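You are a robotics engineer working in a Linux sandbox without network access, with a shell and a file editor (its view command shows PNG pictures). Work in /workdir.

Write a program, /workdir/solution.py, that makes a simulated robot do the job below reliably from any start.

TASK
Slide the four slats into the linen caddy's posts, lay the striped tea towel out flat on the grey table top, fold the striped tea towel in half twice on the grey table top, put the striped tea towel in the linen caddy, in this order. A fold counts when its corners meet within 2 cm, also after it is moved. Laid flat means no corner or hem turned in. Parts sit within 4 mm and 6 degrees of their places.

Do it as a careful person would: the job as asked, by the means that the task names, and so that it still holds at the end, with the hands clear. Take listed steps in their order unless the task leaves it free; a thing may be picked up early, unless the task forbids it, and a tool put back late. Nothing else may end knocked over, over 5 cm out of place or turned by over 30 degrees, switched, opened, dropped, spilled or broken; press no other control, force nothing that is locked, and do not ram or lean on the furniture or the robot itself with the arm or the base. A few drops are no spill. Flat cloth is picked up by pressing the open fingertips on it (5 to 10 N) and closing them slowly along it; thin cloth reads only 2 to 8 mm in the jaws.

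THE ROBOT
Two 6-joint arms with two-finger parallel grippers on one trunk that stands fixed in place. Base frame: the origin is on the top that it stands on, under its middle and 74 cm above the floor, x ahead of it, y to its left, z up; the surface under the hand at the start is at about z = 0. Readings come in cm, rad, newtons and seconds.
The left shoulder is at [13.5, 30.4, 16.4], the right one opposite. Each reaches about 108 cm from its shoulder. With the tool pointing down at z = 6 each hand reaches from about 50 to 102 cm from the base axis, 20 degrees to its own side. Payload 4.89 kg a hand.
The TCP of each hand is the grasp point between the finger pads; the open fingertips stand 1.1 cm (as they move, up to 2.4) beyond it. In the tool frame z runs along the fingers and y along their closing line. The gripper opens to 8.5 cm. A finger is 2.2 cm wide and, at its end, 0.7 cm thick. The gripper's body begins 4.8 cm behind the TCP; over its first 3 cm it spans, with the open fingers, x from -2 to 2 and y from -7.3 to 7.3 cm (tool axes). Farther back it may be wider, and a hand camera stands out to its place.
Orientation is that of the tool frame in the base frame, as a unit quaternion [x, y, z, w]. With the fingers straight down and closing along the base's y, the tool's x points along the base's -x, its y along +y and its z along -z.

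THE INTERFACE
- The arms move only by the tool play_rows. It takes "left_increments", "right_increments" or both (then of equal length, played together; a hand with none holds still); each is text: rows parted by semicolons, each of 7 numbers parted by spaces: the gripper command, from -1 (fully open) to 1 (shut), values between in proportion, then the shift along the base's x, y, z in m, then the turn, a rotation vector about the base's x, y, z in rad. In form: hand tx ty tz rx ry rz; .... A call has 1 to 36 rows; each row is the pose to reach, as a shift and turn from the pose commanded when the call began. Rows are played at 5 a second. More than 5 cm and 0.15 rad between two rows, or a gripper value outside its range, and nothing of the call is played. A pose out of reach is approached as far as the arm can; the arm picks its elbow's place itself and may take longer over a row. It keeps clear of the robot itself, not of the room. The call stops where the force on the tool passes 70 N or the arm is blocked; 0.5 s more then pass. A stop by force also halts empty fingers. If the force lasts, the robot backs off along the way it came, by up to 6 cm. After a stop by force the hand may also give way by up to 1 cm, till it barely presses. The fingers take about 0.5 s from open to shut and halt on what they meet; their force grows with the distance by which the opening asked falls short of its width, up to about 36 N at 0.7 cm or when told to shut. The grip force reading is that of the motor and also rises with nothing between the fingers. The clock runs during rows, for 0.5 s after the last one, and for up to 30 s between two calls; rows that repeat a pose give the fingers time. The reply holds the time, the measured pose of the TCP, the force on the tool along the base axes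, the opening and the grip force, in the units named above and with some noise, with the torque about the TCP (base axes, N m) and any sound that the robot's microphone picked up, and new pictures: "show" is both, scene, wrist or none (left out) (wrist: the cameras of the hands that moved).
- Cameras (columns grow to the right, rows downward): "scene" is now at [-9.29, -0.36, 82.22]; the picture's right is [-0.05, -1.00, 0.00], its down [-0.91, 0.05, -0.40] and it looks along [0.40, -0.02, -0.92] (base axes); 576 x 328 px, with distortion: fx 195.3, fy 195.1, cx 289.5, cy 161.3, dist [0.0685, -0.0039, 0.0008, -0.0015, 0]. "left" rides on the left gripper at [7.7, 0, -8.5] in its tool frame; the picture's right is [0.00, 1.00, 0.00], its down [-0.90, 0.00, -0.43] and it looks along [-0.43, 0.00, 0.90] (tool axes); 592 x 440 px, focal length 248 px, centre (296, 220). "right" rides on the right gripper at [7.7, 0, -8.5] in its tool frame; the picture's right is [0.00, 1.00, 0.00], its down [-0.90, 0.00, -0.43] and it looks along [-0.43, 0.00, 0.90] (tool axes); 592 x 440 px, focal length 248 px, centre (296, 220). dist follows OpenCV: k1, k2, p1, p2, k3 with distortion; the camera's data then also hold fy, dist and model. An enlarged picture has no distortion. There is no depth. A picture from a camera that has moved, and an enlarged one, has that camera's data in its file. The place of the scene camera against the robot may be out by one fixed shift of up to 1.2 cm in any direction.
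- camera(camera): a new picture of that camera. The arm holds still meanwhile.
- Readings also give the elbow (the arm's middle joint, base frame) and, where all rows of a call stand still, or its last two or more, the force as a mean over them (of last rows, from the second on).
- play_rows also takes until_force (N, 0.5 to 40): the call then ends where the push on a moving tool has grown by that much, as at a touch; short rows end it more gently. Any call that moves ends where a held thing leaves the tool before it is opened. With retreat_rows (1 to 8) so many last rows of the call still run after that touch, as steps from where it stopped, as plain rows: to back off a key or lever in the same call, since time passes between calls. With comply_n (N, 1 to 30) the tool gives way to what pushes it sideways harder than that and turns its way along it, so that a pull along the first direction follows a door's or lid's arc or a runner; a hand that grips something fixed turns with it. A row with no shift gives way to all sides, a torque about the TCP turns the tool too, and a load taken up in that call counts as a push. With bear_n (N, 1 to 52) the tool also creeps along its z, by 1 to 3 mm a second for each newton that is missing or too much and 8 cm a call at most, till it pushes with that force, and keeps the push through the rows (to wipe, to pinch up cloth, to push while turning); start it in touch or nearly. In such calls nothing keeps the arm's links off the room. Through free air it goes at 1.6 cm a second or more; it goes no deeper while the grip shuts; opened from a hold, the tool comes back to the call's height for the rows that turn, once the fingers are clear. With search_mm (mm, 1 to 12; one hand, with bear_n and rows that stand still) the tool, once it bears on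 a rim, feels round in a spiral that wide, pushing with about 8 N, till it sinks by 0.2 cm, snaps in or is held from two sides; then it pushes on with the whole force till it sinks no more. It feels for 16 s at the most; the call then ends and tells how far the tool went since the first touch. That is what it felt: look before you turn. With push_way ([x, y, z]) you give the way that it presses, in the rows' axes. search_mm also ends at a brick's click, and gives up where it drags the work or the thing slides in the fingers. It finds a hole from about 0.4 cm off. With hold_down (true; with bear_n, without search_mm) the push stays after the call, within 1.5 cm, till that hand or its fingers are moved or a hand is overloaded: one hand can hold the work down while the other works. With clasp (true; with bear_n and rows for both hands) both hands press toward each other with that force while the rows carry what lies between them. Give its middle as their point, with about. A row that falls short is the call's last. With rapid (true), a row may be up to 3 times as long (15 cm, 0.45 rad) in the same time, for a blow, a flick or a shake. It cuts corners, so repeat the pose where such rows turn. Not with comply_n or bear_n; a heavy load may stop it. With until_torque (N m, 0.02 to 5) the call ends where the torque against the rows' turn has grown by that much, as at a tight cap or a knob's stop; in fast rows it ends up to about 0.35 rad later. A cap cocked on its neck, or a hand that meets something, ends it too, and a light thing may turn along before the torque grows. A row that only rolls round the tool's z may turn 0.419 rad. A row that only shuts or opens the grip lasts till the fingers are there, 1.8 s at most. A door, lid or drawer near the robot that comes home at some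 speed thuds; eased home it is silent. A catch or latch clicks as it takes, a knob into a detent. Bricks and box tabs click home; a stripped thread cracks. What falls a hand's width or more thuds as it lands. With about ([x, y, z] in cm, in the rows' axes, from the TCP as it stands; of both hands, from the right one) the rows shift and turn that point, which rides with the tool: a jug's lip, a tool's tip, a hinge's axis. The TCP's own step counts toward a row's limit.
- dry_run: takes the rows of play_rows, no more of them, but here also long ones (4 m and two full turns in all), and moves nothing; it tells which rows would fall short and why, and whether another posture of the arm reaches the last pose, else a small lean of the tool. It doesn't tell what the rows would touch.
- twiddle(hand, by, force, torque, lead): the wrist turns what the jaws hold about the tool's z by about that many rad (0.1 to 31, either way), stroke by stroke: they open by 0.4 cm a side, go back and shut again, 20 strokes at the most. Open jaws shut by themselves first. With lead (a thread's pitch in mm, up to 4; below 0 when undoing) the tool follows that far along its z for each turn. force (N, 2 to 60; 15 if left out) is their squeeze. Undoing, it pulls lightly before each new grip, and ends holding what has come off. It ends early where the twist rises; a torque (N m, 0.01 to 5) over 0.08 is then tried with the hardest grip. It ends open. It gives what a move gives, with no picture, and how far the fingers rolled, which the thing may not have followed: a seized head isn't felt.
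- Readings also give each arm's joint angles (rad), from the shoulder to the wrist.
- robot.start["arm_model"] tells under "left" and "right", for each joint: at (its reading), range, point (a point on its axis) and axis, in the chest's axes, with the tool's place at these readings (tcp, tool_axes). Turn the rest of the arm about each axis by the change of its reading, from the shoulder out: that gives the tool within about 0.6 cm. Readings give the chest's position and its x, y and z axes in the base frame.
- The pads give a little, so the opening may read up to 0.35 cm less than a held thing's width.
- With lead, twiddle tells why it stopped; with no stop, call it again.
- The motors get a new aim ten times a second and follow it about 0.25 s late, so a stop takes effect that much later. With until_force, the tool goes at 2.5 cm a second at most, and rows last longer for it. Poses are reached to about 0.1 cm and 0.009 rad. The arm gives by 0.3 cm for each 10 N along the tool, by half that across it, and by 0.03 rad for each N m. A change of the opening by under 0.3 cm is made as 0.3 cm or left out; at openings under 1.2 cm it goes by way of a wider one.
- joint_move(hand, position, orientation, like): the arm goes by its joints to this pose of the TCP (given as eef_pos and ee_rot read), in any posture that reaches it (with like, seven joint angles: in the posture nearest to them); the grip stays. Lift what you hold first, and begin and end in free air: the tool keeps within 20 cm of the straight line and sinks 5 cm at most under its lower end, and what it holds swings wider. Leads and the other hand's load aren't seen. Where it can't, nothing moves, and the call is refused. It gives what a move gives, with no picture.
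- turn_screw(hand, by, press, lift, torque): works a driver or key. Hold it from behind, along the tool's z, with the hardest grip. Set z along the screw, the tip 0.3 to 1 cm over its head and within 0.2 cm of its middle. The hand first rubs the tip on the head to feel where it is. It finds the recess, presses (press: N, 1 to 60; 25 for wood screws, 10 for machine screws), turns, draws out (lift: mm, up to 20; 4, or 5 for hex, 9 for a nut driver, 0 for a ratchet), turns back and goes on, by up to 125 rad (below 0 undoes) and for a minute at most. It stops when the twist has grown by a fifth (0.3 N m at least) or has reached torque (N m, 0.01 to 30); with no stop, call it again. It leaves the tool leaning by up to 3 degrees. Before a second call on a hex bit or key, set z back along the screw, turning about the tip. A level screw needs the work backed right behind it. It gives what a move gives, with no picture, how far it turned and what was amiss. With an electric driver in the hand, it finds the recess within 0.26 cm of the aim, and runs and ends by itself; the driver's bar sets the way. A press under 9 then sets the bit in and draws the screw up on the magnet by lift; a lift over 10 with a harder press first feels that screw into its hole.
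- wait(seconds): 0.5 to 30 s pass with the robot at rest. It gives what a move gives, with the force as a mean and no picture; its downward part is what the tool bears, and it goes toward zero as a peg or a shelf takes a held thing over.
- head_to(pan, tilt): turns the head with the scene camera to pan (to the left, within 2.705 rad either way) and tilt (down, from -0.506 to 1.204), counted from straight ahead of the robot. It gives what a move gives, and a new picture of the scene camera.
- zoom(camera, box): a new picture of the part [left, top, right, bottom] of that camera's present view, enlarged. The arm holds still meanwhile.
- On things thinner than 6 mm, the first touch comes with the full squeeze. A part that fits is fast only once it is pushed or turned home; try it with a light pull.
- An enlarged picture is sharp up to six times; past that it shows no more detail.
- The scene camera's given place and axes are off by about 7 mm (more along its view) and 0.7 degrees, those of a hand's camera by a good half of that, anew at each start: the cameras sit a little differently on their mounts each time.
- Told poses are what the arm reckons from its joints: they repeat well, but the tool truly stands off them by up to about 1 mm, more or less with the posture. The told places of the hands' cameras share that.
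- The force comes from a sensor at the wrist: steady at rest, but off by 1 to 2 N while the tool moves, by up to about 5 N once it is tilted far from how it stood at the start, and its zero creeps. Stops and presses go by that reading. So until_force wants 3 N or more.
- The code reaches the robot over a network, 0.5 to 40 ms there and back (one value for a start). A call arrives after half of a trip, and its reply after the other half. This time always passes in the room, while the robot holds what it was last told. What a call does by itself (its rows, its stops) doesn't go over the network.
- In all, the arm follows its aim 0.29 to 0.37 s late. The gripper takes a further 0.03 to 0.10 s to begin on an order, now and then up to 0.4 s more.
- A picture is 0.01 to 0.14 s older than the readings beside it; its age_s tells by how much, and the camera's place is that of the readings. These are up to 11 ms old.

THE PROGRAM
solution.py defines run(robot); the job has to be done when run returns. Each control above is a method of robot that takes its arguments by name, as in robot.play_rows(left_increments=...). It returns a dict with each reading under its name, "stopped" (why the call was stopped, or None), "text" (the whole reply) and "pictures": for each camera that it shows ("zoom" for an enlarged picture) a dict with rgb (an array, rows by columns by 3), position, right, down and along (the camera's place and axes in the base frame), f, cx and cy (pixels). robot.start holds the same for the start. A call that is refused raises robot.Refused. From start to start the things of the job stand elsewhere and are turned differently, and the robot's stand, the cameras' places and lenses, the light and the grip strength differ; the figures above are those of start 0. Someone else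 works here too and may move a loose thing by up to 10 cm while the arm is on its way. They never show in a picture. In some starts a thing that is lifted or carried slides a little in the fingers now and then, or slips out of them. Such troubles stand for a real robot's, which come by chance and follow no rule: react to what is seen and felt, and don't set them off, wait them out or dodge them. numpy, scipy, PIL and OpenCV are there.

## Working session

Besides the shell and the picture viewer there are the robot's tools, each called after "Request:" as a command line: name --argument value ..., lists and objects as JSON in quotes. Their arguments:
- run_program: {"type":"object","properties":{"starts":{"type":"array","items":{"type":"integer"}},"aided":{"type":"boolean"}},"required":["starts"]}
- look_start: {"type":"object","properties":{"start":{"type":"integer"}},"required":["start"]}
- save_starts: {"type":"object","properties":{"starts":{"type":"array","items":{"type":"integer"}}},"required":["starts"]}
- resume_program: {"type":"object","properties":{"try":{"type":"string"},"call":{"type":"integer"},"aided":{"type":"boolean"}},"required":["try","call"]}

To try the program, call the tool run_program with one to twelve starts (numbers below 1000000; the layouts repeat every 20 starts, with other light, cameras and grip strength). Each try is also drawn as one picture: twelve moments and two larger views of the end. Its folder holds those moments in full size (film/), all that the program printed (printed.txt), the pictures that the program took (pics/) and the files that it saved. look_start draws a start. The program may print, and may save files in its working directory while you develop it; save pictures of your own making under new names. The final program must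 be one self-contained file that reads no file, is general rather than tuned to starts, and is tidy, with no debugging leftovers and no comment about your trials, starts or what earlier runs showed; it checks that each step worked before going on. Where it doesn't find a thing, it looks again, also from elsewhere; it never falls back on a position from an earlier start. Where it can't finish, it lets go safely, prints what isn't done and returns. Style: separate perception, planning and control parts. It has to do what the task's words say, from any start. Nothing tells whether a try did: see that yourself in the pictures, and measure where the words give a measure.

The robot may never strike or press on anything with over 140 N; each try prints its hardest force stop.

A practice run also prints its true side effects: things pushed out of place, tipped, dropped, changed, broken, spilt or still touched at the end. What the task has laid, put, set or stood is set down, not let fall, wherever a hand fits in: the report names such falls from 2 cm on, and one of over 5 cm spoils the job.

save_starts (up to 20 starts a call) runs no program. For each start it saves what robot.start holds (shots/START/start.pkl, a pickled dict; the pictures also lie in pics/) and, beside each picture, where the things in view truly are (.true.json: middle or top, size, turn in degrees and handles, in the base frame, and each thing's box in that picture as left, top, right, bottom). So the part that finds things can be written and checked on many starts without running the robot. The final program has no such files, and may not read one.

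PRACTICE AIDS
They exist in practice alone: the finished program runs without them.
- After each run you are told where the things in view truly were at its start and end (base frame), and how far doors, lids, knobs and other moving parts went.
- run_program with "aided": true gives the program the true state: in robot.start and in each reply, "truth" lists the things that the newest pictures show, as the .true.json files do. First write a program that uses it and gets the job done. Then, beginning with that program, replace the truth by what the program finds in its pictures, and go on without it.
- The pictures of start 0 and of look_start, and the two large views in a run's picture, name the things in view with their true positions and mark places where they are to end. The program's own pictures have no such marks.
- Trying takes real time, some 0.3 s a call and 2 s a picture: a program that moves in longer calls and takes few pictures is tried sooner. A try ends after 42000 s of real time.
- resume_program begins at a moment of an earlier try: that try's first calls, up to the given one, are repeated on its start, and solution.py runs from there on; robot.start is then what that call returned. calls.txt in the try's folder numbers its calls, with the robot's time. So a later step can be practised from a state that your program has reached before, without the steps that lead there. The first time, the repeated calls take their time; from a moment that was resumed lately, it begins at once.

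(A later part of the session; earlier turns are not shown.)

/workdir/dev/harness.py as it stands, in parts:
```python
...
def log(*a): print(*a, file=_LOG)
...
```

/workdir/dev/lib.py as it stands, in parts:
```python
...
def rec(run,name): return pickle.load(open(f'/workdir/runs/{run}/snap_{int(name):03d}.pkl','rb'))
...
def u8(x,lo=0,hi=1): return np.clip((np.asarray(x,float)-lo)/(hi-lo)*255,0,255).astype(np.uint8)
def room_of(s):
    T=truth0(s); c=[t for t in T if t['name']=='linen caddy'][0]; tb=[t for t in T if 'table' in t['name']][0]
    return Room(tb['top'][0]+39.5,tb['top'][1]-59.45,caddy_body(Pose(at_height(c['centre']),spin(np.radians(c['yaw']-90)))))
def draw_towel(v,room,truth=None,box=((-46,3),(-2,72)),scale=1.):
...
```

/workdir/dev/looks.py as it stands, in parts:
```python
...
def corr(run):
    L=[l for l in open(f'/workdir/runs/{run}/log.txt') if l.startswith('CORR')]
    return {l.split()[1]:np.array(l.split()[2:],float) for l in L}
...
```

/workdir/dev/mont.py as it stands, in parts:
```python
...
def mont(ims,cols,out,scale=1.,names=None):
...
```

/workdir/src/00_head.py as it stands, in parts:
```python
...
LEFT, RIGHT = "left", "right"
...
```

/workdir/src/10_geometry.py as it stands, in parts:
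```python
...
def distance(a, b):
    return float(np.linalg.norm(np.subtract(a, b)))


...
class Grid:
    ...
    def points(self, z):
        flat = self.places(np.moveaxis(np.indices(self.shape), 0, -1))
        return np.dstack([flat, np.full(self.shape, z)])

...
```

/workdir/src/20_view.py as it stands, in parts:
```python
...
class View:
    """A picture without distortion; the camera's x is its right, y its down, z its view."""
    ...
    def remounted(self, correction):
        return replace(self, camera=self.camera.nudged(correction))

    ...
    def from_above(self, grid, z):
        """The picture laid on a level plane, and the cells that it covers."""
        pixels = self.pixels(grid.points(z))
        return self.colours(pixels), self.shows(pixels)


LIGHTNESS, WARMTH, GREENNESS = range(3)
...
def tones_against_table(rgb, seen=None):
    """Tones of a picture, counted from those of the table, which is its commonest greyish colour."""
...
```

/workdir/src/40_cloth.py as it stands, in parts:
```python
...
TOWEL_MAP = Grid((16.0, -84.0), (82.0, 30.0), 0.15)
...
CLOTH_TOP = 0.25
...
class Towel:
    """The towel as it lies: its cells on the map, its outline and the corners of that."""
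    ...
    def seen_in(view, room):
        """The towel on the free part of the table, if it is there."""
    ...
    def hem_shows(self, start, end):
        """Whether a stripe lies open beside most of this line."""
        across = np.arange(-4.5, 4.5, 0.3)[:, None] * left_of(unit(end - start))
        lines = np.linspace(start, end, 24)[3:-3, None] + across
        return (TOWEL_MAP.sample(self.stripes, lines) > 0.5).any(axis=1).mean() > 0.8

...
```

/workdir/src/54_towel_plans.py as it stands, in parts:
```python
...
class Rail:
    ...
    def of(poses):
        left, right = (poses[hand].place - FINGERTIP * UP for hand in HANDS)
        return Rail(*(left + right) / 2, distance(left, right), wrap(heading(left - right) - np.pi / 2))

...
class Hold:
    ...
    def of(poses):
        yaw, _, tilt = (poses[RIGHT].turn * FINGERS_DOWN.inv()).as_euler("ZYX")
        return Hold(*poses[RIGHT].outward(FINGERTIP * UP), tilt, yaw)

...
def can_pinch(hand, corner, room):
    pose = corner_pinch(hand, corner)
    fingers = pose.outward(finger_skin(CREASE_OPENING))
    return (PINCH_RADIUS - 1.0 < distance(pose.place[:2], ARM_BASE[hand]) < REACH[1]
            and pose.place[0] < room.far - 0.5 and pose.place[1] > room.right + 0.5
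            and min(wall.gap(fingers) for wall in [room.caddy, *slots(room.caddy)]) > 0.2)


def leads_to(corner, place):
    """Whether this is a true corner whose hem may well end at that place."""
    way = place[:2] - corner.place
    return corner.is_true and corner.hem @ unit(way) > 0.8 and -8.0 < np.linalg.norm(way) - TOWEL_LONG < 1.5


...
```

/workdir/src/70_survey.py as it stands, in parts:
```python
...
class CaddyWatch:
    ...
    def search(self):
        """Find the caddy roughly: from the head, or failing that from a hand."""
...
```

```bash
cd /workdir; for s in 47 54 46; do echo == $s; grep "spread/overview\|spread/look\|TOWEL\|SETBACK\|> tighten\|> hem_ends" runs/056_start$s/log.txt | grep -v " t=" | sed 's/PIC right go//; s/ oblong \[\[.*\]\] \[(/ [(/; s/> hem_ends {.*/HEM/; s/(0.0s)//' | cut -c1-170 | head -48; done
```

```text
== 47
#237 /spread/look/overview/look ([[27.4, -29.8, 0.1], [30.9, -20.3, 0.1], [36.0, -20.1, 0.1], [48.1, -34.0, 0.1]], 0.21, 6.2)
TOWEL  area 0.21 size [14.35 17.35 18.58 14.61] uneven 4.8 [([48.0, -33.9], 0.97), ([51.5, -27.5], 0.38), ([31.0, -20.4], 1.04), ([27.9, -25.4], 0.43)]
  > hem_ends None 
TOWEL  area 0.43 size [13.05 49.29  0.44 48.21] uneven 6.8 [([35.0, -32.4], 1.04), ([37.3, -41.5], 0.61)]
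  > tighten 50.999 
#275 /spread/look/overview/look ([[57.0, -45.3, 0.1], [28.2, -55.0, 0.1], [54.2, -20.4, 0.1], [41.1, -11.3, 0.5]], 0.55, 2.6)
TOWEL  area 0.56 size [23.24 25.7  30.11 47.85] uneven 4.9 [([56.8, -45.4], 1.05), ([54.1, -20.4], 1.04), ([34.6, -7.9], 0.42)]
  HEM
  > tighten 43.062 
#300 /spread/look/overview/look ([[31.2, -62.8, 2.0], [58.5, -59.2, 1.2], [51.9, -13.9, 0.1], [34.2, -19.8, 0.2]], 0.85, 2.0)
TOWEL  area 0.87 size [24.42 46.44 29.74 46.12] uneven 1.9 [([58.7, -59.6], 0.99), ([51.8, -13.9], 1.02), ([27.9, -17.8], 0.53)]
  HEM
  > tighten 44.003 
#321 /spread/look/overview/look ([[58.8, -63.5, 0.1], [27.9, -62.5, 0.1], [28.6, -17.7, 1.5], [58.9, -17.9, 0.2]], 1.0, 1.5)
TOWEL  area 1.02 size [30.96 45.8  31.18 44.39] uneven 1.5 [([27.9, -62.4], 1.02), ([58.7, -63.6], 1.02), ([58.8, -17.8], 1.02)]
  HEM
  > tighten 44.381 
#345 /spread/look/overview/look ([[28.4, -62.7, 1.5], [59.0, -62.3, 0.2], [58.8, -16.8, 0.1], [28.5, -17.4, 1.5]], 1.0, 1.6)
TOWEL  area 1.02 size [29.44 45.65 31.16 46.32] uneven 1.3 [([27.9, -63.3], 1.02), ([59.0, -62.2], 0.97), ([58.3, -16.6], 0.97), ([28.2, -30.7], 0.68)]
  HEM
  > tighten 44.115 
#366 /spread/look/overview/look ([[60.4, -61.9, 0.1], [29.1, -62.6, 0.1], [28.6, -17.3, 1.3], [59.0, -16.1, 0.3]], 1.0, 1.3)
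TOWEL  area 1.03 size [29.78 45.98 31.43 46.02] uneven 1.6 [([29.1, -62.6], 1.03), ([60.1, -62.0], 1.01), ([58.9, -16.1], 1.01), ([27.7, -21.6], 0.53)]
  HEM
  > tighten 43.744 
#389 /spread/look/overview/look ([[28.5, -62.5, 1.5], [59.1, -62.6, 0.1], [58.7, -16.8, 0.1], [28.5, -17.3, 1.5]], 1.0, 1.6)
TOWEL  area 1.02 size [29.73 46.   31.18 46.3 ] uneven 1.6 [([28.0, -63.2], 1.04), ([59.0, -62.7], 1.02), ([58.4, -16.7], 0.97)]
  HEM
  > tighten 43.697 
#410 /spread/look/overview/look ([[58.4, -63.2, 0.1], [28.7, -62.5, 1.7], [28.5, -17.4, 1.4], [58.9, -17.5, 0.2]], 1.0, 1.7)
TOWEL  area 1.02 size [29.51 45.77 30.24 44.9 ] uneven 2.3 [([28.0, -60.9], 0.32), ([58.1, -63.3], 1.03), ([58.8, -17.7], 0.99)]
  HEM
  > tighten 43.422 
#430 /spread/look/overview/look ([[28.6, -63.0, 1.5], [58.7, -63.0, 0.1], [58.7, -17.3, 0.1], [28.4, -18.0, 1.5]], 1.0, 1.6)
TOWEL  area 1.02 size [30.61 45.96 29.72 45.5 ] uneven 1.7 [([27.8, -61.3], 0.7), ([58.4, -63.2], 1.01), ([58.4, -17.3], 0.98)]
  HEM
  > tighten 43.664 
#454 /spread/look/overview/look ([[58.7, -63.4, 0.1], [28.5, -62.8, 1.6], [28.8, -17.7, 1.4], [59.0, -17.8, 0.1]], 1.0, 1.6)
TOWEL  area 1.03 size [29.5  45.87 30.6  46.56] uneven 2.1 [([28.1, -63.5], 1.02), ([58.5, -63.5], 1.0), ([58.8, -17.8], 1.04)]
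  HEM
  > tighten 43.499 
== 54
#149 /spread/look/overview/look ([[37.4, -29.8, 0.1], [40.9, -20.3, 0.1], [46.0, -20.1, 0.1], [58.1, -34.0, 0.1]], 0.21, 6.2)
TOWEL  area 0.21 size [17.42 21.28  8.44 18.99] uneven 4.2 [([57.9, -34.2], 0.98), ([62.3, -27.6], 0.4), ([47.8, -16.3], 0.6), ([46.1, -20.3], 0.69), ([40.9, -20.4], 1.05
  > hem_ends None 
TOWEL  area 0.44 size [21.35 51.29  1.62 40.92] uneven 5.2 [([36.3, -28.5], 1.05), ([38.4, -41.3], 0.43)]
#184 /spread/look/overview/look ([[42.4, -48.0, 0.1], [43.0, -65.3, 0.1], [37.9, -27.6, 0.1], [51.2, -16.5, 0.1]], 0.42, 4.0)
TOWEL  area 0.43 size [10.98 49.81  2.48 47.69] uneven 6.5 [([38.0, -27.8], 1.04), ([38.4, -40.6], 0.46)]
  > hem_ends None 
TOWEL  area 0.46 size [ 3.69 53.21  1.66 54.9 ] uneven 9.3 [([42.6, -12.3], 1.05)]
  > tighten 51.561 
#219 /spread/look/overview/look ([[42.0, -8.7, 0.4], [63.9, -24.3, 0.1], [43.4, -61.5, 2.1], [66.5, -45.5, 0.2]], 0.58, 2.6)
TOWEL  area 0.59 size [27.66 23.83 29.16 53.98] uneven 5.3 [([66.5, -45.4], 1.04), ([42.7, -8.1], 0.77)]
  > hem_ends None 
TOWEL  area 0.50 size [14.05 46.33  0.64 52.29] uneven 11.4 [([46.7, -15.0], 0.73)]
  > tighten 51.335 
#255 /spread/look/overview/look ([[64.3, -22.9, 0.8], [43.5, -9.0, 1.2], [67.6, -45.3, 0.1], [41.1, -56.8, 1.8]], 0.58, 2.9)
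TOWEL  area 0.58 size [25.35 23.81 29.74 49.11] uneven 5.1 [([41.2, -58.6], 0.87), ([67.6, -45.5], 1.05), ([64.6, -22.9], 1.06)]
  > hem_ends None 
TOWEL  area 0.43 size [ 7.06 52.19  1.77 54.39] uneven 13.0 [([53.5, -16.0], 0.49), ([47.5, -12.9], 0.92), ([34.1, -22.7], 0.58)]
  > tighten 51.107 
#289 /spread/look/overview/look ([[44.7, -61.0, 0.1], [67.5, -44.7, 1.1], [42.1, -8.3, 0.1], [60.6, -21.3, 1.8]], 0.49, 3.2)
TOWEL  area 0.48 size [22.59 26.22 28.3  53.13] uneven 3.9 [([44.7, -61.0], 1.02), ([67.8, -45.0], 1.07), ([61.6, -20.0], 0.67)]
  > hem_ends None 
TOWEL  area 0.53 size [11.49 48.9   0.44 49.72] uneven 8.8 [([41.0, -15.1], 0.45)]
  > tighten 51.043 
#325 /spread/look/overview/look ([[68.7, -44.6, 0.1], [43.0, -60.0, 2.9], [66.6, -22.2, 1.0], [42.8, -9.9, 1.4]], 0.59, 3.3)
TOWEL  area 0.59 size [28.7  23.31 30.63 52.6 ] uneven 6.2 [([68.8, -44.7], 1.05), ([67.0, -22.1], 1.03)]
  > hem_ends None 
TOWEL  area 0.35 size [ 6.07 51.16  1.82 52.6 ] uneven 8.1 [([47.7, -13.7], 1.04)]
  > tighten 51.116 
#360 /spread/look/overview/look ([[43.6, -62.5, 2.5], [67.3, -46.2, 1.2], [45.2, -7.9, 0.2], [68.4, -26.3, 1.9]], 0.61, 2.8)
TOWEL  area 0.61 size [29.75 21.57 29.83 55.75] uneven 5.9 [([67.8, -46.5], 1.02), ([69.7, -27.4], 0.62), ([45.3, -8.0], 1.04)]
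  > hem_ends None 
TOWEL  area 0.33 size [13.51 51.26  1.63 45.21] uneven 5.1 [([51.0, -16.5], 0.3), ([35.2, -35.9], 1.02)]
  > tighten 51.075 
#397 /spread/look/overview/look ([[41.3, -8.2, 0.9], [67.8, -23.5, 0.1], [44.4, -62.3, 1.9], [60.5, -43.9, 0.4]], 0.59, 1.9)
TOWEL  area 0.60 size [30.09 25.97 24.57 55.68] uneven 3.8 [([63.8, -48.3], 0.33), ([67.8, -23.4], 1.04)]
  > hem_ends None 
TOWEL  area 0.49 size [12.8  46.18  8.35 48.15] uneven 7.6 [([43.6, -15.2], 0.79)]
  > tighten 51.162 
#433 /spread/look/overview/look ([[67.1, -46.3, 0.5], [43.4, -60.0, 0.1], [65.8, -23.9, 0.6], [45.4, -11.9, 3.2]], 0.57, 3.2)
TOWEL  area 0.58 size [26.35 24.44 28.33 50.71] uneven 6.0 [([66.1, -23.8], 1.04), ([43.7, -9.6], 0.52)]
  > hem_ends None 
TOWEL  area 0.44 size [16.75 49.92  1.62 47.44] uneven 4.6 [([51.6, -18.0], 0.45)]
  > tighten 51.541 (0.1s)
#475 /spread/look/overview/look ([[43.5, -6.9, 1.4], [61.2, -24.6, 0.3], [44.0, -60.9, 0.4], [62.5, -42.2, 0.2]], 0.58, 2.3)
TOWEL  area 0.58 size [24.75 26.1  25.66 55.17] uneven 2.5 oblong [[43.6, -5.7], [63.7, -20.2], [64.7, -46.3], [43.6, -60.9]] []
  > hem_ends None 
TOWEL  area 0.43 size [13.33 46.08  2.25 48.57] uneven 6.7 [([38.4, -22.5], 0.98)]
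== 46
#137 /spread/look/overview/look ([[32.4, -29.8, 0.1], [35.9, -20.3, 0.1], [41.0, -20.1, 0.1], [53.1, -34.0, 0.1]], 0.21, 6.2)
TOWEL  area 0.21 size [12.23 18.39 18.48 14.63] uneven 5.5 [([53.1, -33.9], 0.97), ([56.9, -27.4], 0.39), ([35.9, -20.3], 1.04), ([33.1, -25.0], 0.49)]
  > hem_ends None 
TOWEL  area 0.44 size [10.25 49.8   1.87 48.74] uneven 6.3 [([36.3, -34.2], 0.75)]
  > tighten 49.726 (0.1s)
#176 /spread/look/overview/look ([[64.0, -46.2, 0.1], [37.3, -59.4, 0.1], [58.8, -20.8, 0.1], [45.3, -7.4, 0.1]], 0.57, 2.5)
TOWEL  area 0.58 size [21.77 26.86 29.33 49.32] uneven 5.6 [([64.1, -46.2], 1.03), ([58.8, -20.8], 1.06), ([45.2, -7.4], 1.06), ([39.3, -10.9], 0.9)]
  HEM
  > tighten 42.916 
#199 /spread/look/overview/look ([[33.3, -54.5, 1.5], [62.7, -48.8, 1.7], [52.6, -4.5, 0.1], [38.0, -9.8, 1.0]], 0.81, 2.0)
TOWEL  area 0.83 size [22.34 45.11 31.02 44.36] uneven 1.6 [([33.0, -54.9], 0.92), ([63.3, -49.1], 1.01), ([53.2, -5.3], 0.83)]
  HEM
  > tighten 41.926 
#222 /spread/look/overview/look ([[34.3, -51.4, 2.1], [61.9, -45.5, 1.9], [53.0, -10.6, 0.3], [37.0, -9.6, 1.8]], 0.73, 4.1)
TOWEL  area 0.75 size [22.96 41.18 29.71 41.78] uneven 1.6 [([33.8, -51.9], 0.47), ([62.6, -45.8], 1.01), ([53.0, -6.0], 0.99)]
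  HEM
  > tighten 38.838 
#242 /spread/look/overview/look ([[63.8, -54.4, 0.2], [32.3, -53.4, 0.1], [31.5, -10.3, 0.1], [62.1, -8.6, 0.1]], 0.97, 1.3)
TOWEL  area 0.99 size [30.84 46.   31.55 43.33] uneven 1.0 [([32.5, -53.3], 1.0), ([63.8, -54.4], 1.03), ([62.2, -8.7], 1.03), ([31.6, -10.2], 0.95)]
  HEM
TOWEL  area 0.35 size [12.72 44.6   0.68 47.96] uneven 5.6 [([54.3, -29.3], 0.85)]
  > tighten 48.684 
#280 /spread/look/overview/look ([[38.0, -59.9, 1.5], [63.6, -45.5, 2.0], [48.1, -5.4, 0.1], [54.5, -18.3, 0.1]], 0.63, 2.0)
TOWEL  area 0.64 size [10.83 43.56 30.6  51.43] uneven 1.3 [([37.8, -60.4], 0.54), ([64.4, -45.7], 0.97), ([48.2, -5.4], 1.0)]
  HEM
TOWEL  area 0.53 size [26.66 30.69 18.04 52.95] uneven 2.5 [([55.0, -22.7], 1.06), ([28.7, -17.3], 0.39)]
  > tighten 44.126 
#316 /spread/look/overview/look ([[63.5, -54.8, 0.1], [32.3, -53.7, 0.1], [33.6, -8.7, 1.6], [63.7, -9.1, 0.1]], 1.0, 1.6)
TOWEL  area 1.02 size [30.69 45.71 31.29 45.73] uneven 1.0 [([32.5, -53.8], 1.03), ([63.4, -54.8], 0.97), ([63.8, -9.2], 1.03), ([33.3, -8.3], 0.98)]
  > tighten 42.330 
TOWEL  area 0.50 size [16.47 43.21 15.94 43.01] uneven 1.3 [([56.2, -70.3], 1.04)]
TOWEL  area 0.24 size [16.94 18.69 17.44 18.85] uneven 0.5 oblong [[40.8, -51.5], [57.7, -51.7], [57.8, -70.4], [40.4, -70.4]] []
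```

```bash
cd /workdir; cat dev/looks.py; python3 dev/looks.py 0.36 runs/056_start47 runs/056_start54 | tail -1
```

```text
import sys; sys.path.insert(0,'/workdir/dev')
from lib import *
import re
def corr(run):
    L=[l for l in open(f'/workdir/runs/{run}/log.txt') if l.startswith('CORR')]
    return {l.split()[1]:np.array(l.split()[2:],float) for l in L}
if __name__=='__main__':
  scale=float(sys.argv[1]); rows=[]
  for run in sys.argv[2:]:
    run=os.path.basename(run); s=int(run.split('start')[1]); ims=[]
    for p in pics(run,'look/overview'):
        r=rec(run,p); t,im=draw_towel(View.of(r['pic']).remounted(corr(run).get(r['cam'],np.zeros(6))),room_of(s),r['truth'],scale=scale)
        im=np.ascontiguousarray(im); cv2.putText(im,f'{s}:{p}',(2,12),0,.4,(0,255,255)); ims.append(im)
    rows.append(ims)
  n=max(map(len,rows)); n=min(n,int(1600/rows[0][0].shape[1]))
  mont([im for r in rows for im in r+[r[0]*0]*(-len(r)%n)],n,'/workdir/v/a.png')
```

View /workdir/v/a.png

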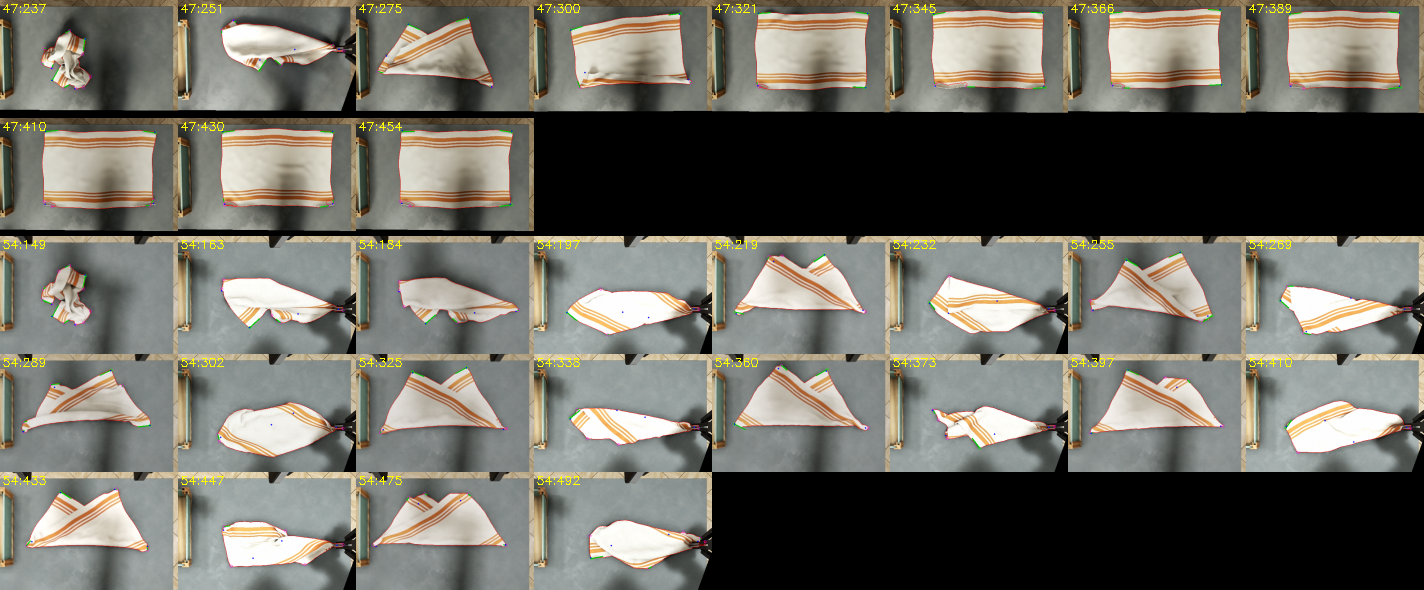

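```bash
cd /workdir; grep -h "find_room" runs/056_*/log.txt | cut -c1-100; cat > dev/t14.py <<'EOF'
from looks import *
run='056_start54'; room=room_of(54)
for p in (219,255,289,325,360,397,433,475):
    r=rec(run,p); t=Towel.seen_in(View.of(r['pic']).remounted(corr(run)[r['cam']]),room); print(p)
    for l,g in itertools.permutations(t.corners,2):
        if l.place[1]>g.place[1] and 36<distance(l.place,g.place)<50 and (t.hem_shows(l.place,g.place)):
            print('  ',l.place,round(l.score,2),g.place,round(g.score,2),'%.1f'%distance(l.place,g.place),leads_to(l,g.place),leads_to(g,l.place),can_pinch(LEFT,l,room),can_pinch(RIGHT,g,room))
run='056_start47'; room=room_of(47); ims=[]
for p in (321,345,366,389,410,454):
    r=rec(run,p); t,im=draw_towel(View.of(r['pic']).remounted(corr(run)[r['cam']]),room,r['truth'],box=((-38,-22),(4,58)),scale=2); ims.append(im)
mont(ims,2,'/workdir/v/a.png')
EOF
cd dev; python3 t14.py
```

```text
  > find_room Room(67.002, -70.928, BP([46.76  7.89 -0.  ] y-1.16)[-0.  0.]) (0.1s)
  > find_room Room(71.984, -60.951, BP([53.98 16.74 -0.  ] y2.46)[-0.  0.]) (0.1s)
  > find_room Room(66.713, -70.934, BP([45.04  7.52 -0.  ] y-0.03)[0. 0.]) (0.1s)
  > find_room Room(66.870, -70.906, BP([45.59  7.28 -0.  ] y-0.23)[0. 0.]) (0.1s)
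  > find_room Room(62.003, -70.828, BP([39.61  7.72 -0.  ] y1.50)[-0.  0.]) (0.0s)
  > find_room Room(67.119, -71.215, BP([48.38  7.81 -0.  ] y2.43)[-0.  0.]) (0.1s)
  > find_room Room(62.020, -70.822, BP([40.23  7.32 -0.  ] y0.44)[-0.  0.]) (0.1s)
  > find_room Room(71.965, -71.208, BP([50.5   7.52 -0.  ] y0.02)[-0.  0.]) (0.1s)
219
   [ 66.241 -27.9  ] 0.0 [ 42.808 -62.485] 0.0 41.8 False False False True
   [ 65.818 -22.275] 0.25 [ 42.808 -62.485] 0.0 46.3 False False False True
255
   [ 64.594 -22.865] 1.06 [ 38.651 -53.872] 0.04 40.4 True False False True
289
325
   [ 66.993 -22.09 ] 1.03 [ 43.23  -61.359] 0.0 45.9 True False False True
360
   [ 69.691 -27.428] 0.62 [ 43.583 -63.767] 0.0 44.7 False False False True
397
   [ 67.822 -23.367] 1.04 [ 44.386 -63.158] 0.0 46.2 True False False True
433
   [43.711 -9.621] 0.52 [ 67.362 -47.193] 0.13 44.4 False False True True
475
   [43.96  -5.713] 0.01 [ 65.233 -45.454] 0.22 45.1 False False False True
```

View /workdir/v/a.png

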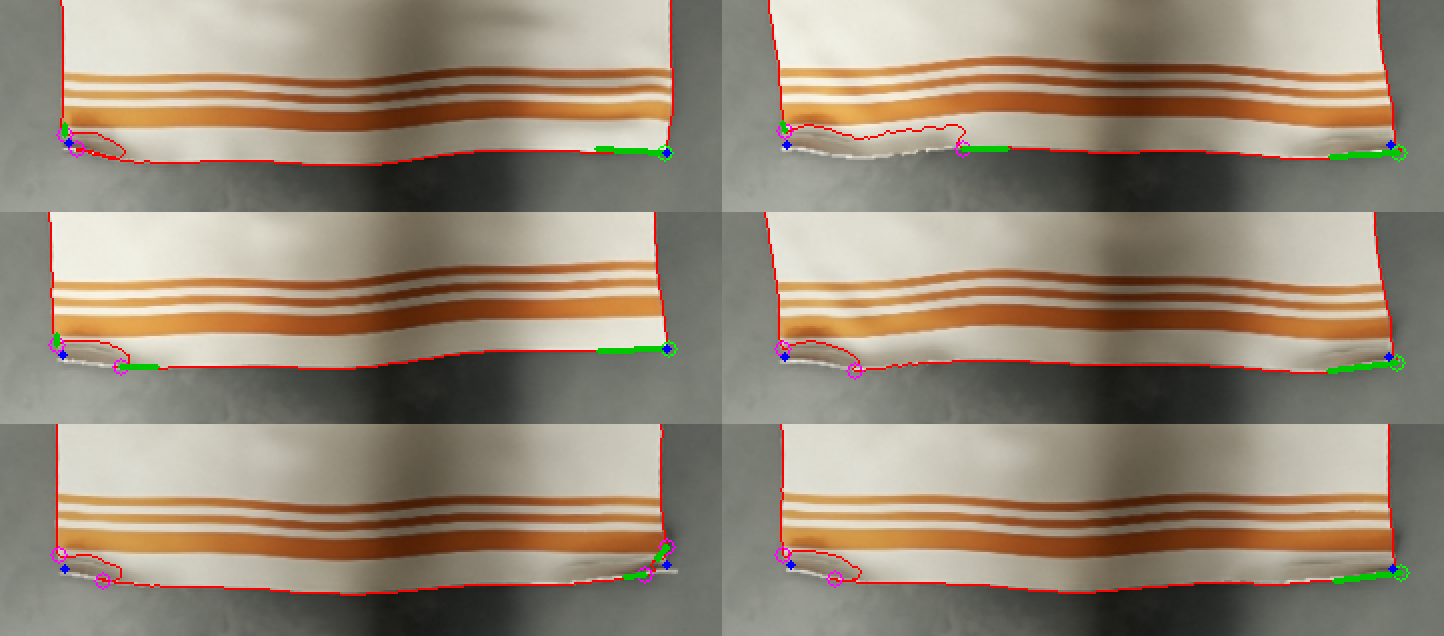

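```bash
cd /workdir; for s in 43 44 45 46 48 49; do grep -B3 "STAGE flat" runs/056_start$s/log.txt | grep PIC | sed 's/.*look (//'; grep -A40 "STAGE flat" runs/056_start$s/log.txt | grep -m1 "pinch/shift" | sed 's/ [FT]\[[^]]*\]//g' | cut -c50-; grep -A40 "STAGE flat" runs/056_start$s/log.txt | grep "> tighten"; done; cat > dev/t15.py <<'EOF'
from looks import *
run='056_start47'; room=room_of(47); ims=[]
for run,p in (('056_start47',345),('056_start47',410),('056_start54',433),('056_start46',316),('056_start49',329),('056_start45',442)):
    room=room_of(int(run[-2:])); r=rec(run,p); v=View.of(r['pic']).remounted(corr(run)[r['cam']])
    rgb,seen=v.from_above(TOWEL_MAP,CLOTH_TOP); x,y,_=np.moveaxis(TOWEL_MAP.points(0.0),-1,0); clear=seen&(x<room.far)&(y>room.right)&(y<room.left)
    w=tones_against_table(rgb,clear)[...,WARMTH]; ims.append(cv2.applyColorMap(u8(w,-.1,.3),cv2.COLORMAP_JET)[40:380,90:560][::-1,::-1])
mont(ims,3,'/workdir/v/a.png')
EOF
cd dev; python3 t15.py
```

```text
[[33.2, -52.9, 1.5], [63.9, -52.1, 0.5], [60.9, -6.5, 0.1], [30.7, -9.0, 0.1]], 0.99, 1.5)
complete | l [46.17, -9.24, 4.46] y-86.8 op0.23 | r [48.43, -50.04, 4.42] y93.4 op0.23 
  > tighten 42.494 (0.0s)
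[[69.7, -46.5, 0.1], [38.2, -46.0, 0.1], [38.5, -0.9, 0.7], [69.1, -0.8, 0.2]], 1.0, 1.5)
complete | l [53.82, -1.91, 4.42] y-89.4 op0.23 | r [53.96, -43.5, 4.38] y90.3 op0.23 
  > tighten 42.601 (0.0s)
[[34.3, -54.2, 1.2], [65.2, -54.3, 0.9], [65.4, -8.6, 0.1], [34.8, -9.6, 1.8]], 1.0, 1.8)
complete | l [49.97, -10.2, 4.46] y-90.6 op0.28 | r [49.62, -51.45, 4.4] y89.4 op0.25 
  > tighten 42.551 (0.0s)
[[63.5, -54.8, 0.1], [32.3, -53.7, 0.1], [33.6, -8.7, 1.6], [63.7, -9.1, 0.1]], 1.0, 1.6)
complete | l [48.71, -10.16, 4.51] y-90.0 op0.32 | r [48.05, -51.49, 4.46] y89.0 op0.25 
  > tighten 42.330 (0.0s)
[[64.9, -53.8, 0.3], [33.6, -54.0, 0.1], [33.7, -8.5, 1.6], [63.4, -8.9, 1.0]], 1.0, 1.6)
complete | l [48.63, -9.3, 4.48] y-89.6 op0.29 | r [49.35, -50.9, 4.4] y90.8 op0.29 
  > tighten 42.373 (0.0s)
[[58.9, -63.4, 0.1], [28.1, -62.7, 0.1], [28.6, -17.6, 1.5], [58.5, -18.7, 0.1]], 1.0, 1.5)
complete | l [43.37, -18.71, 4.47] y-89.2 op0.24 | r [43.46, -60.45, 4.45] y90.7 op0.24 
  > tighten 42.558 (0.0s)
```

View /workdir/v/a.png

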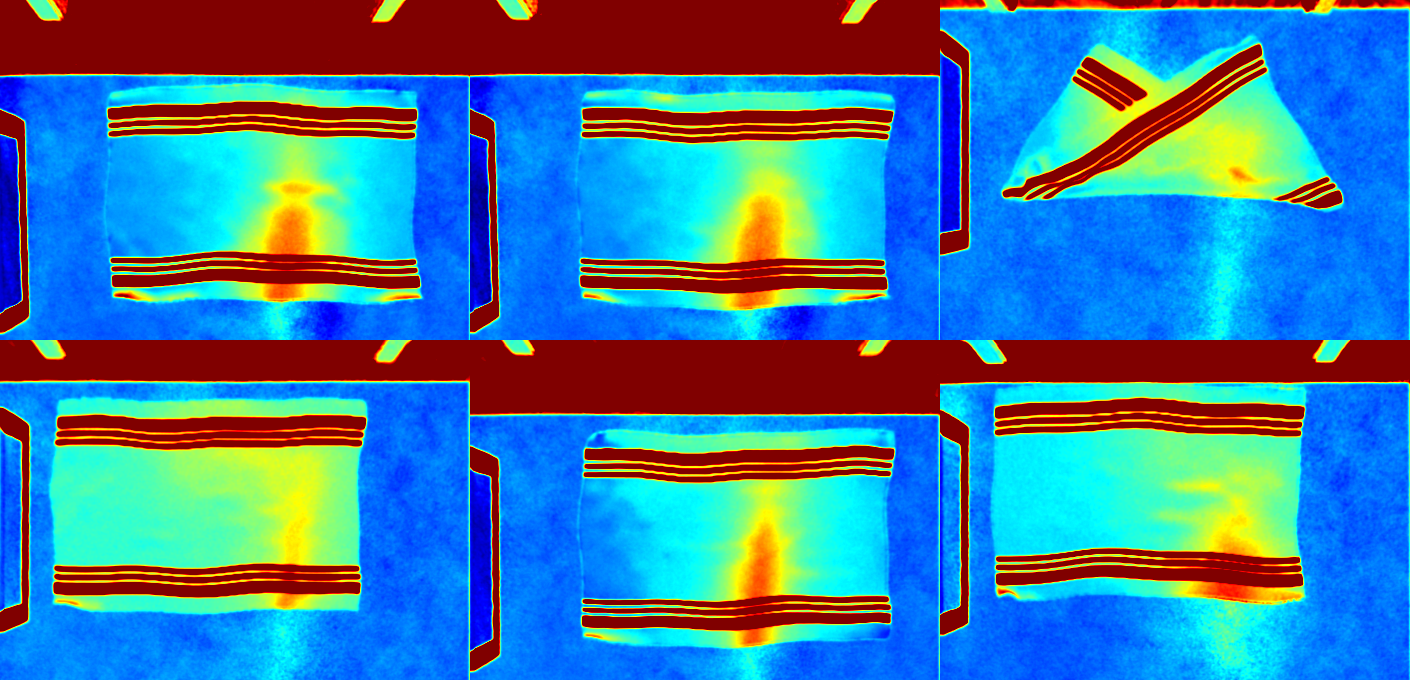

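```bash
cd /workdir; cat > dev/t16.py <<'EOF'
import glob,re,ast,numpy as np,itertools
np.set_printoptions(precision=1,suppress=True)
for run in sorted(glob.glob('/workdir/runs/0*')):
    try: L=open(run+'/log.txt').read().split('\n')
    except: continue
    out=[];last=None
    for l in L:
        m=re.search(r'^#(\d+) PIC .*?(\(\[\[.*\))$',l)
        if not m: continue
        c,o,z=ast.literal_eval(m.group(2)); c=np.array(c)
        if last is not None and np.abs(c-last).max()<0.3: continue
        d=lambda a,b: np.linalg.norm(c[a]-c[b])
        if 0.44<o<0.6 and z<4.5:
            p=min((d(0,1),d(2,3)),(d(0,3),d(1,2)),key=max)
            if max(p)<8: out.append('%s:(%.1f %.1f)'%(m.group(1),*p)); last=c
        elif 0.2<o<0.36 and z<6:
            s=max(d(a,b) for a,b in itertools.combinations(range(4),2))
            if s<12: out.append('%s:[%.1f]'%(m.group(1),s)); last=c
    if out: print(run[14:],' '.join(out[:12]))
EOF
python3 dev/t16.py; grep -n "def \|^class" old/src_v1/74_towel.py; sed -n '/def fold/,/def stow/p' old/src_v1/74_towel.py | head -70
```

```text
015_start0 170:(4.1 2.5) 173:(2.9 3.4) 179:(0.9 2.1)
015_start1 103:(4.0 3.8) 106:(2.6 5.3) 112:(1.0 2.4)
015_start12 104:(3.8 3.7) 107:(2.3 4.9) 113:(0.9 2.5)
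015_start7 101:(3.5 4.0) 104:(3.1 5.0) 110:(2.9 2.9)
016_start1 21:(2.6 0.9) 36:(2.5 1.4) 44:[3.0] 53:[3.9]
017_start1 2:(2.6 0.9) 19:(2.6 1.2) 21:(2.5 1.0)
018_start1 2:(2.6 0.9) 19:(2.6 1.2) 21:(2.6 1.1)
019_start1 2:(2.6 0.9) 11:(2.6 1.0)
020_start1 2:(2.6 0.9)
021_start1 2:(2.6 0.9) 11:(2.6 1.0) 13:(2.7 0.9) 15:(2.7 1.0) 17:(2.6 1.0) 19:(2.6 0.9) 21:(2.6 0.9) 23:(2.6 0.9) 27:(2.7 1.5)
022_start1 2:(2.6 0.9) 9:(2.6 1.0) 13:(2.6 1.3) 15:(2.6 1.4)
023_start1 2:(2.6 0.9) 9:(2.7 1.0) 13:(2.7 1.0)
024_start1 2:(2.6 0.9) 9:(2.7 1.0) 13:(2.5 1.3) 15:(2.4 1.2)
025_start1 2:(2.6 0.9) 9:(2.9 1.6)
026_start1 2:(2.6 0.9) 9:(2.5 1.0)
027_start1 2:(2.6 0.9) 9:(2.6 1.0)
028_start1 2:(2.6 0.9) 9:(2.8 1.7)
029_start1 2:(2.6 0.9)
030_start1 2:(2.6 0.9)
031_start1 2:(2.6 0.9) 16:[4.1] 20:[4.2]
032_start1 2:(2.6 0.9) 9:(2.7 0.9) 19:[3.2] 23:[3.3]
033_start1 2:(2.6 0.9) 9:(2.6 1.0) 19:[2.9] 23:[3.0]
034_start1 2:(2.6 0.9) 9:(3.0 1.7) 12:(2.8 1.7)
035_start1 2:(2.6 0.9) 16:(2.7 2.3) 28:[5.5] 31:[4.9] 34:[4.2] 37:[4.0] 40:[3.6]
037_start2 19:(2.2 0.7) 36:(3.5 0.6) 49:[4.4] 52:[4.3] 55:[4.3] 58:[4.4]
039_start2 2:(2.0 0.7) 10:(2.0 0.4) 14:(2.2 0.4) 19:(2.1 0.2) 25:(1.4 0.2) 29:(1.7 0.2) 34:(1.0 0.2) 44:(1.2 0.3) 55:(1.5 0.2) 59:(1.7 0.3) 64:(1.7 0.5)
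041_start2 28:(3.1 2.4) 32:(3.2 2.3)
042_start2 26:(1.5 2.4) 30:(1.5 2.0) 55:[4.0] 59:[3.9]
044_start2 26:(0.6 1.2) 30:(0.2 1.7)
045_start2 38:(4.8 1.9) 52:(4.5 1.9) 60:[4.7] 73:[4.3] 79:[4.5]
046_start2 39:(5.5 2.6) 53:(6.0 2.5) 61:[7.9] 74:[8.1] 80:[8.2] 83:[8.2]
047_start2 22:(0.4 0.8) 34:[3.7] 45:[4.1] 51:[5.1]
048_start1 22:(1.7 0.2) 27:(1.7 0.4) 34:[9.8] 37:[10.3] 45:[9.2] 51:[4.9] 56:[4.9]
049_start2 2:(0.4 0.8)
050_start2 2:(0.4 0.8)
051_start2 21:(0.4 0.9) 27:(0.3 1.1)
052_start1 21:(1.7 0.3) 27:(2.0 0.2)
053_start2 29:(0.4 0.9) 35:(0.2 1.4)
054_start1 28:(1.9 0.2) 34:(2.1 0.2)
055_start2 29:(0.4 0.9) 34:(0.6 0.9) 47:[2.1] 51:[1.8] 57:[1.8] 65:[2.0] 68:[1.8]
056_start43 239:(3.2 0.4) 258:[4.3] 273:[3.8]
056_start44 254:(1.5 1.5) 273:[3.2]
056_start45 465:(3.6 0.6) 484:[3.5] 499:[10.6]
056_start46 335:(0.3 2.5) 354:[3.1] 369:[3.1]
056_start48 290:(1.1 2.1) 309:[4.7] 324:[5.4]
056_start49 348:(1.1 1.9) 367:[2.2] 382:[1.7]
12:class TowelFolder:
15:    def __init__(self, arms, cameras, watch):
19:    def overview(self, hand):
28:    def look(self, hand=RIGHT):
36:    def pinch(self, poses, width=PINCH_OPENING):
49:    def holds(self, hand):
52:    def check_hold(self, hands):
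56:    def release(self, hands, width, sweep):
63:    def spread(self):
81:    def find_hem(self, towel):
102:    def trail(self, hand):
112:    def shake(self, hands):
117:    def lay_out(self):
123:        def hands_at(x, height):
147:    def pull(self):
151:    def corner_near(self, hand, place, outward):
159:    def fold_over(self, expected, way, number):
170:    def fold_length(self, towel):
181:    def fold_width(self, towel):
189:    def stow(self, towel):
209:    def let_go(self):
    def fold_over(self, expected, way, number):
        """Bring the raised edge down on the two corners that lie about there."""
        arms = self.arms
        arms.rest()
        self.check_hold(HANDS)
        along = unit(expected[LEFT] - expected[RIGHT])
        targets = {hand: self.corner_near(hand, expected[hand], unit(way + SIDE[hand] * along)) for hand in HANDS}
        arms.follow(sweeping_paths(arms.aims, fold_releases(targets, way, TUNE['fold_z'][number], TUNE['flap'][number]), TUNE['fold_bend'], 2.0))
        self.check_hold(HANDS)
        self.release(HANDS, TUNE['fold_open'], TUNE['fold_sweep'] * way)

    def fold_length(self, towel):
        """Raise the left end, which draws the right end within reach of both hands, and lay it on that."""
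        arms, corners = self.arms, towel.oblong()
        pinches = edge_pinches({LEFT: corners[FAR_LEFT], RIGHT: corners[NEAR_LEFT]}, towel.middle)
        spacing = distance(*(pose.place for pose in pinches.values()))
        crease = np.array([spread_middle(self.room)[0], self.room.left - 3.5])
        self.pinch(pinches)
        arms.move(*(held_apart(crease + [0.0, y], spacing, z, -np.pi / 2) for y, z in ((0.0, 30.0), (-1.0, 20.0))), step=2.5)
        expected = {hand: crease + [SIDE[hand] * TOWEL_SHORT / 2, -TOWEL_LONG / 2] for hand in HANDS}
        self.fold_over(expected, np.array([0.0, -1.0]), 0)

    def fold_width(self, towel):
        """Lay the near hems on the far ones."""
        arms, corners = self.arms, towel.oblong()
        way = unit(corners[FAR_LEFT] + corners[FAR_RIGHT] - corners[NEAR_LEFT] - corners[NEAR_RIGHT])
        self.pinch(edge_pinches({LEFT: corners[NEAR_LEFT], RIGHT: corners[NEAR_RIGHT]}, towel.middle))
        arms.shift(HANDS, at_height(12.0 * way, 10.5), step=2.0)
        self.fold_over({LEFT: corners[FAR_LEFT], RIGHT: corners[FAR_RIGHT]}, way, 1)

    def stow(self, towel):
```

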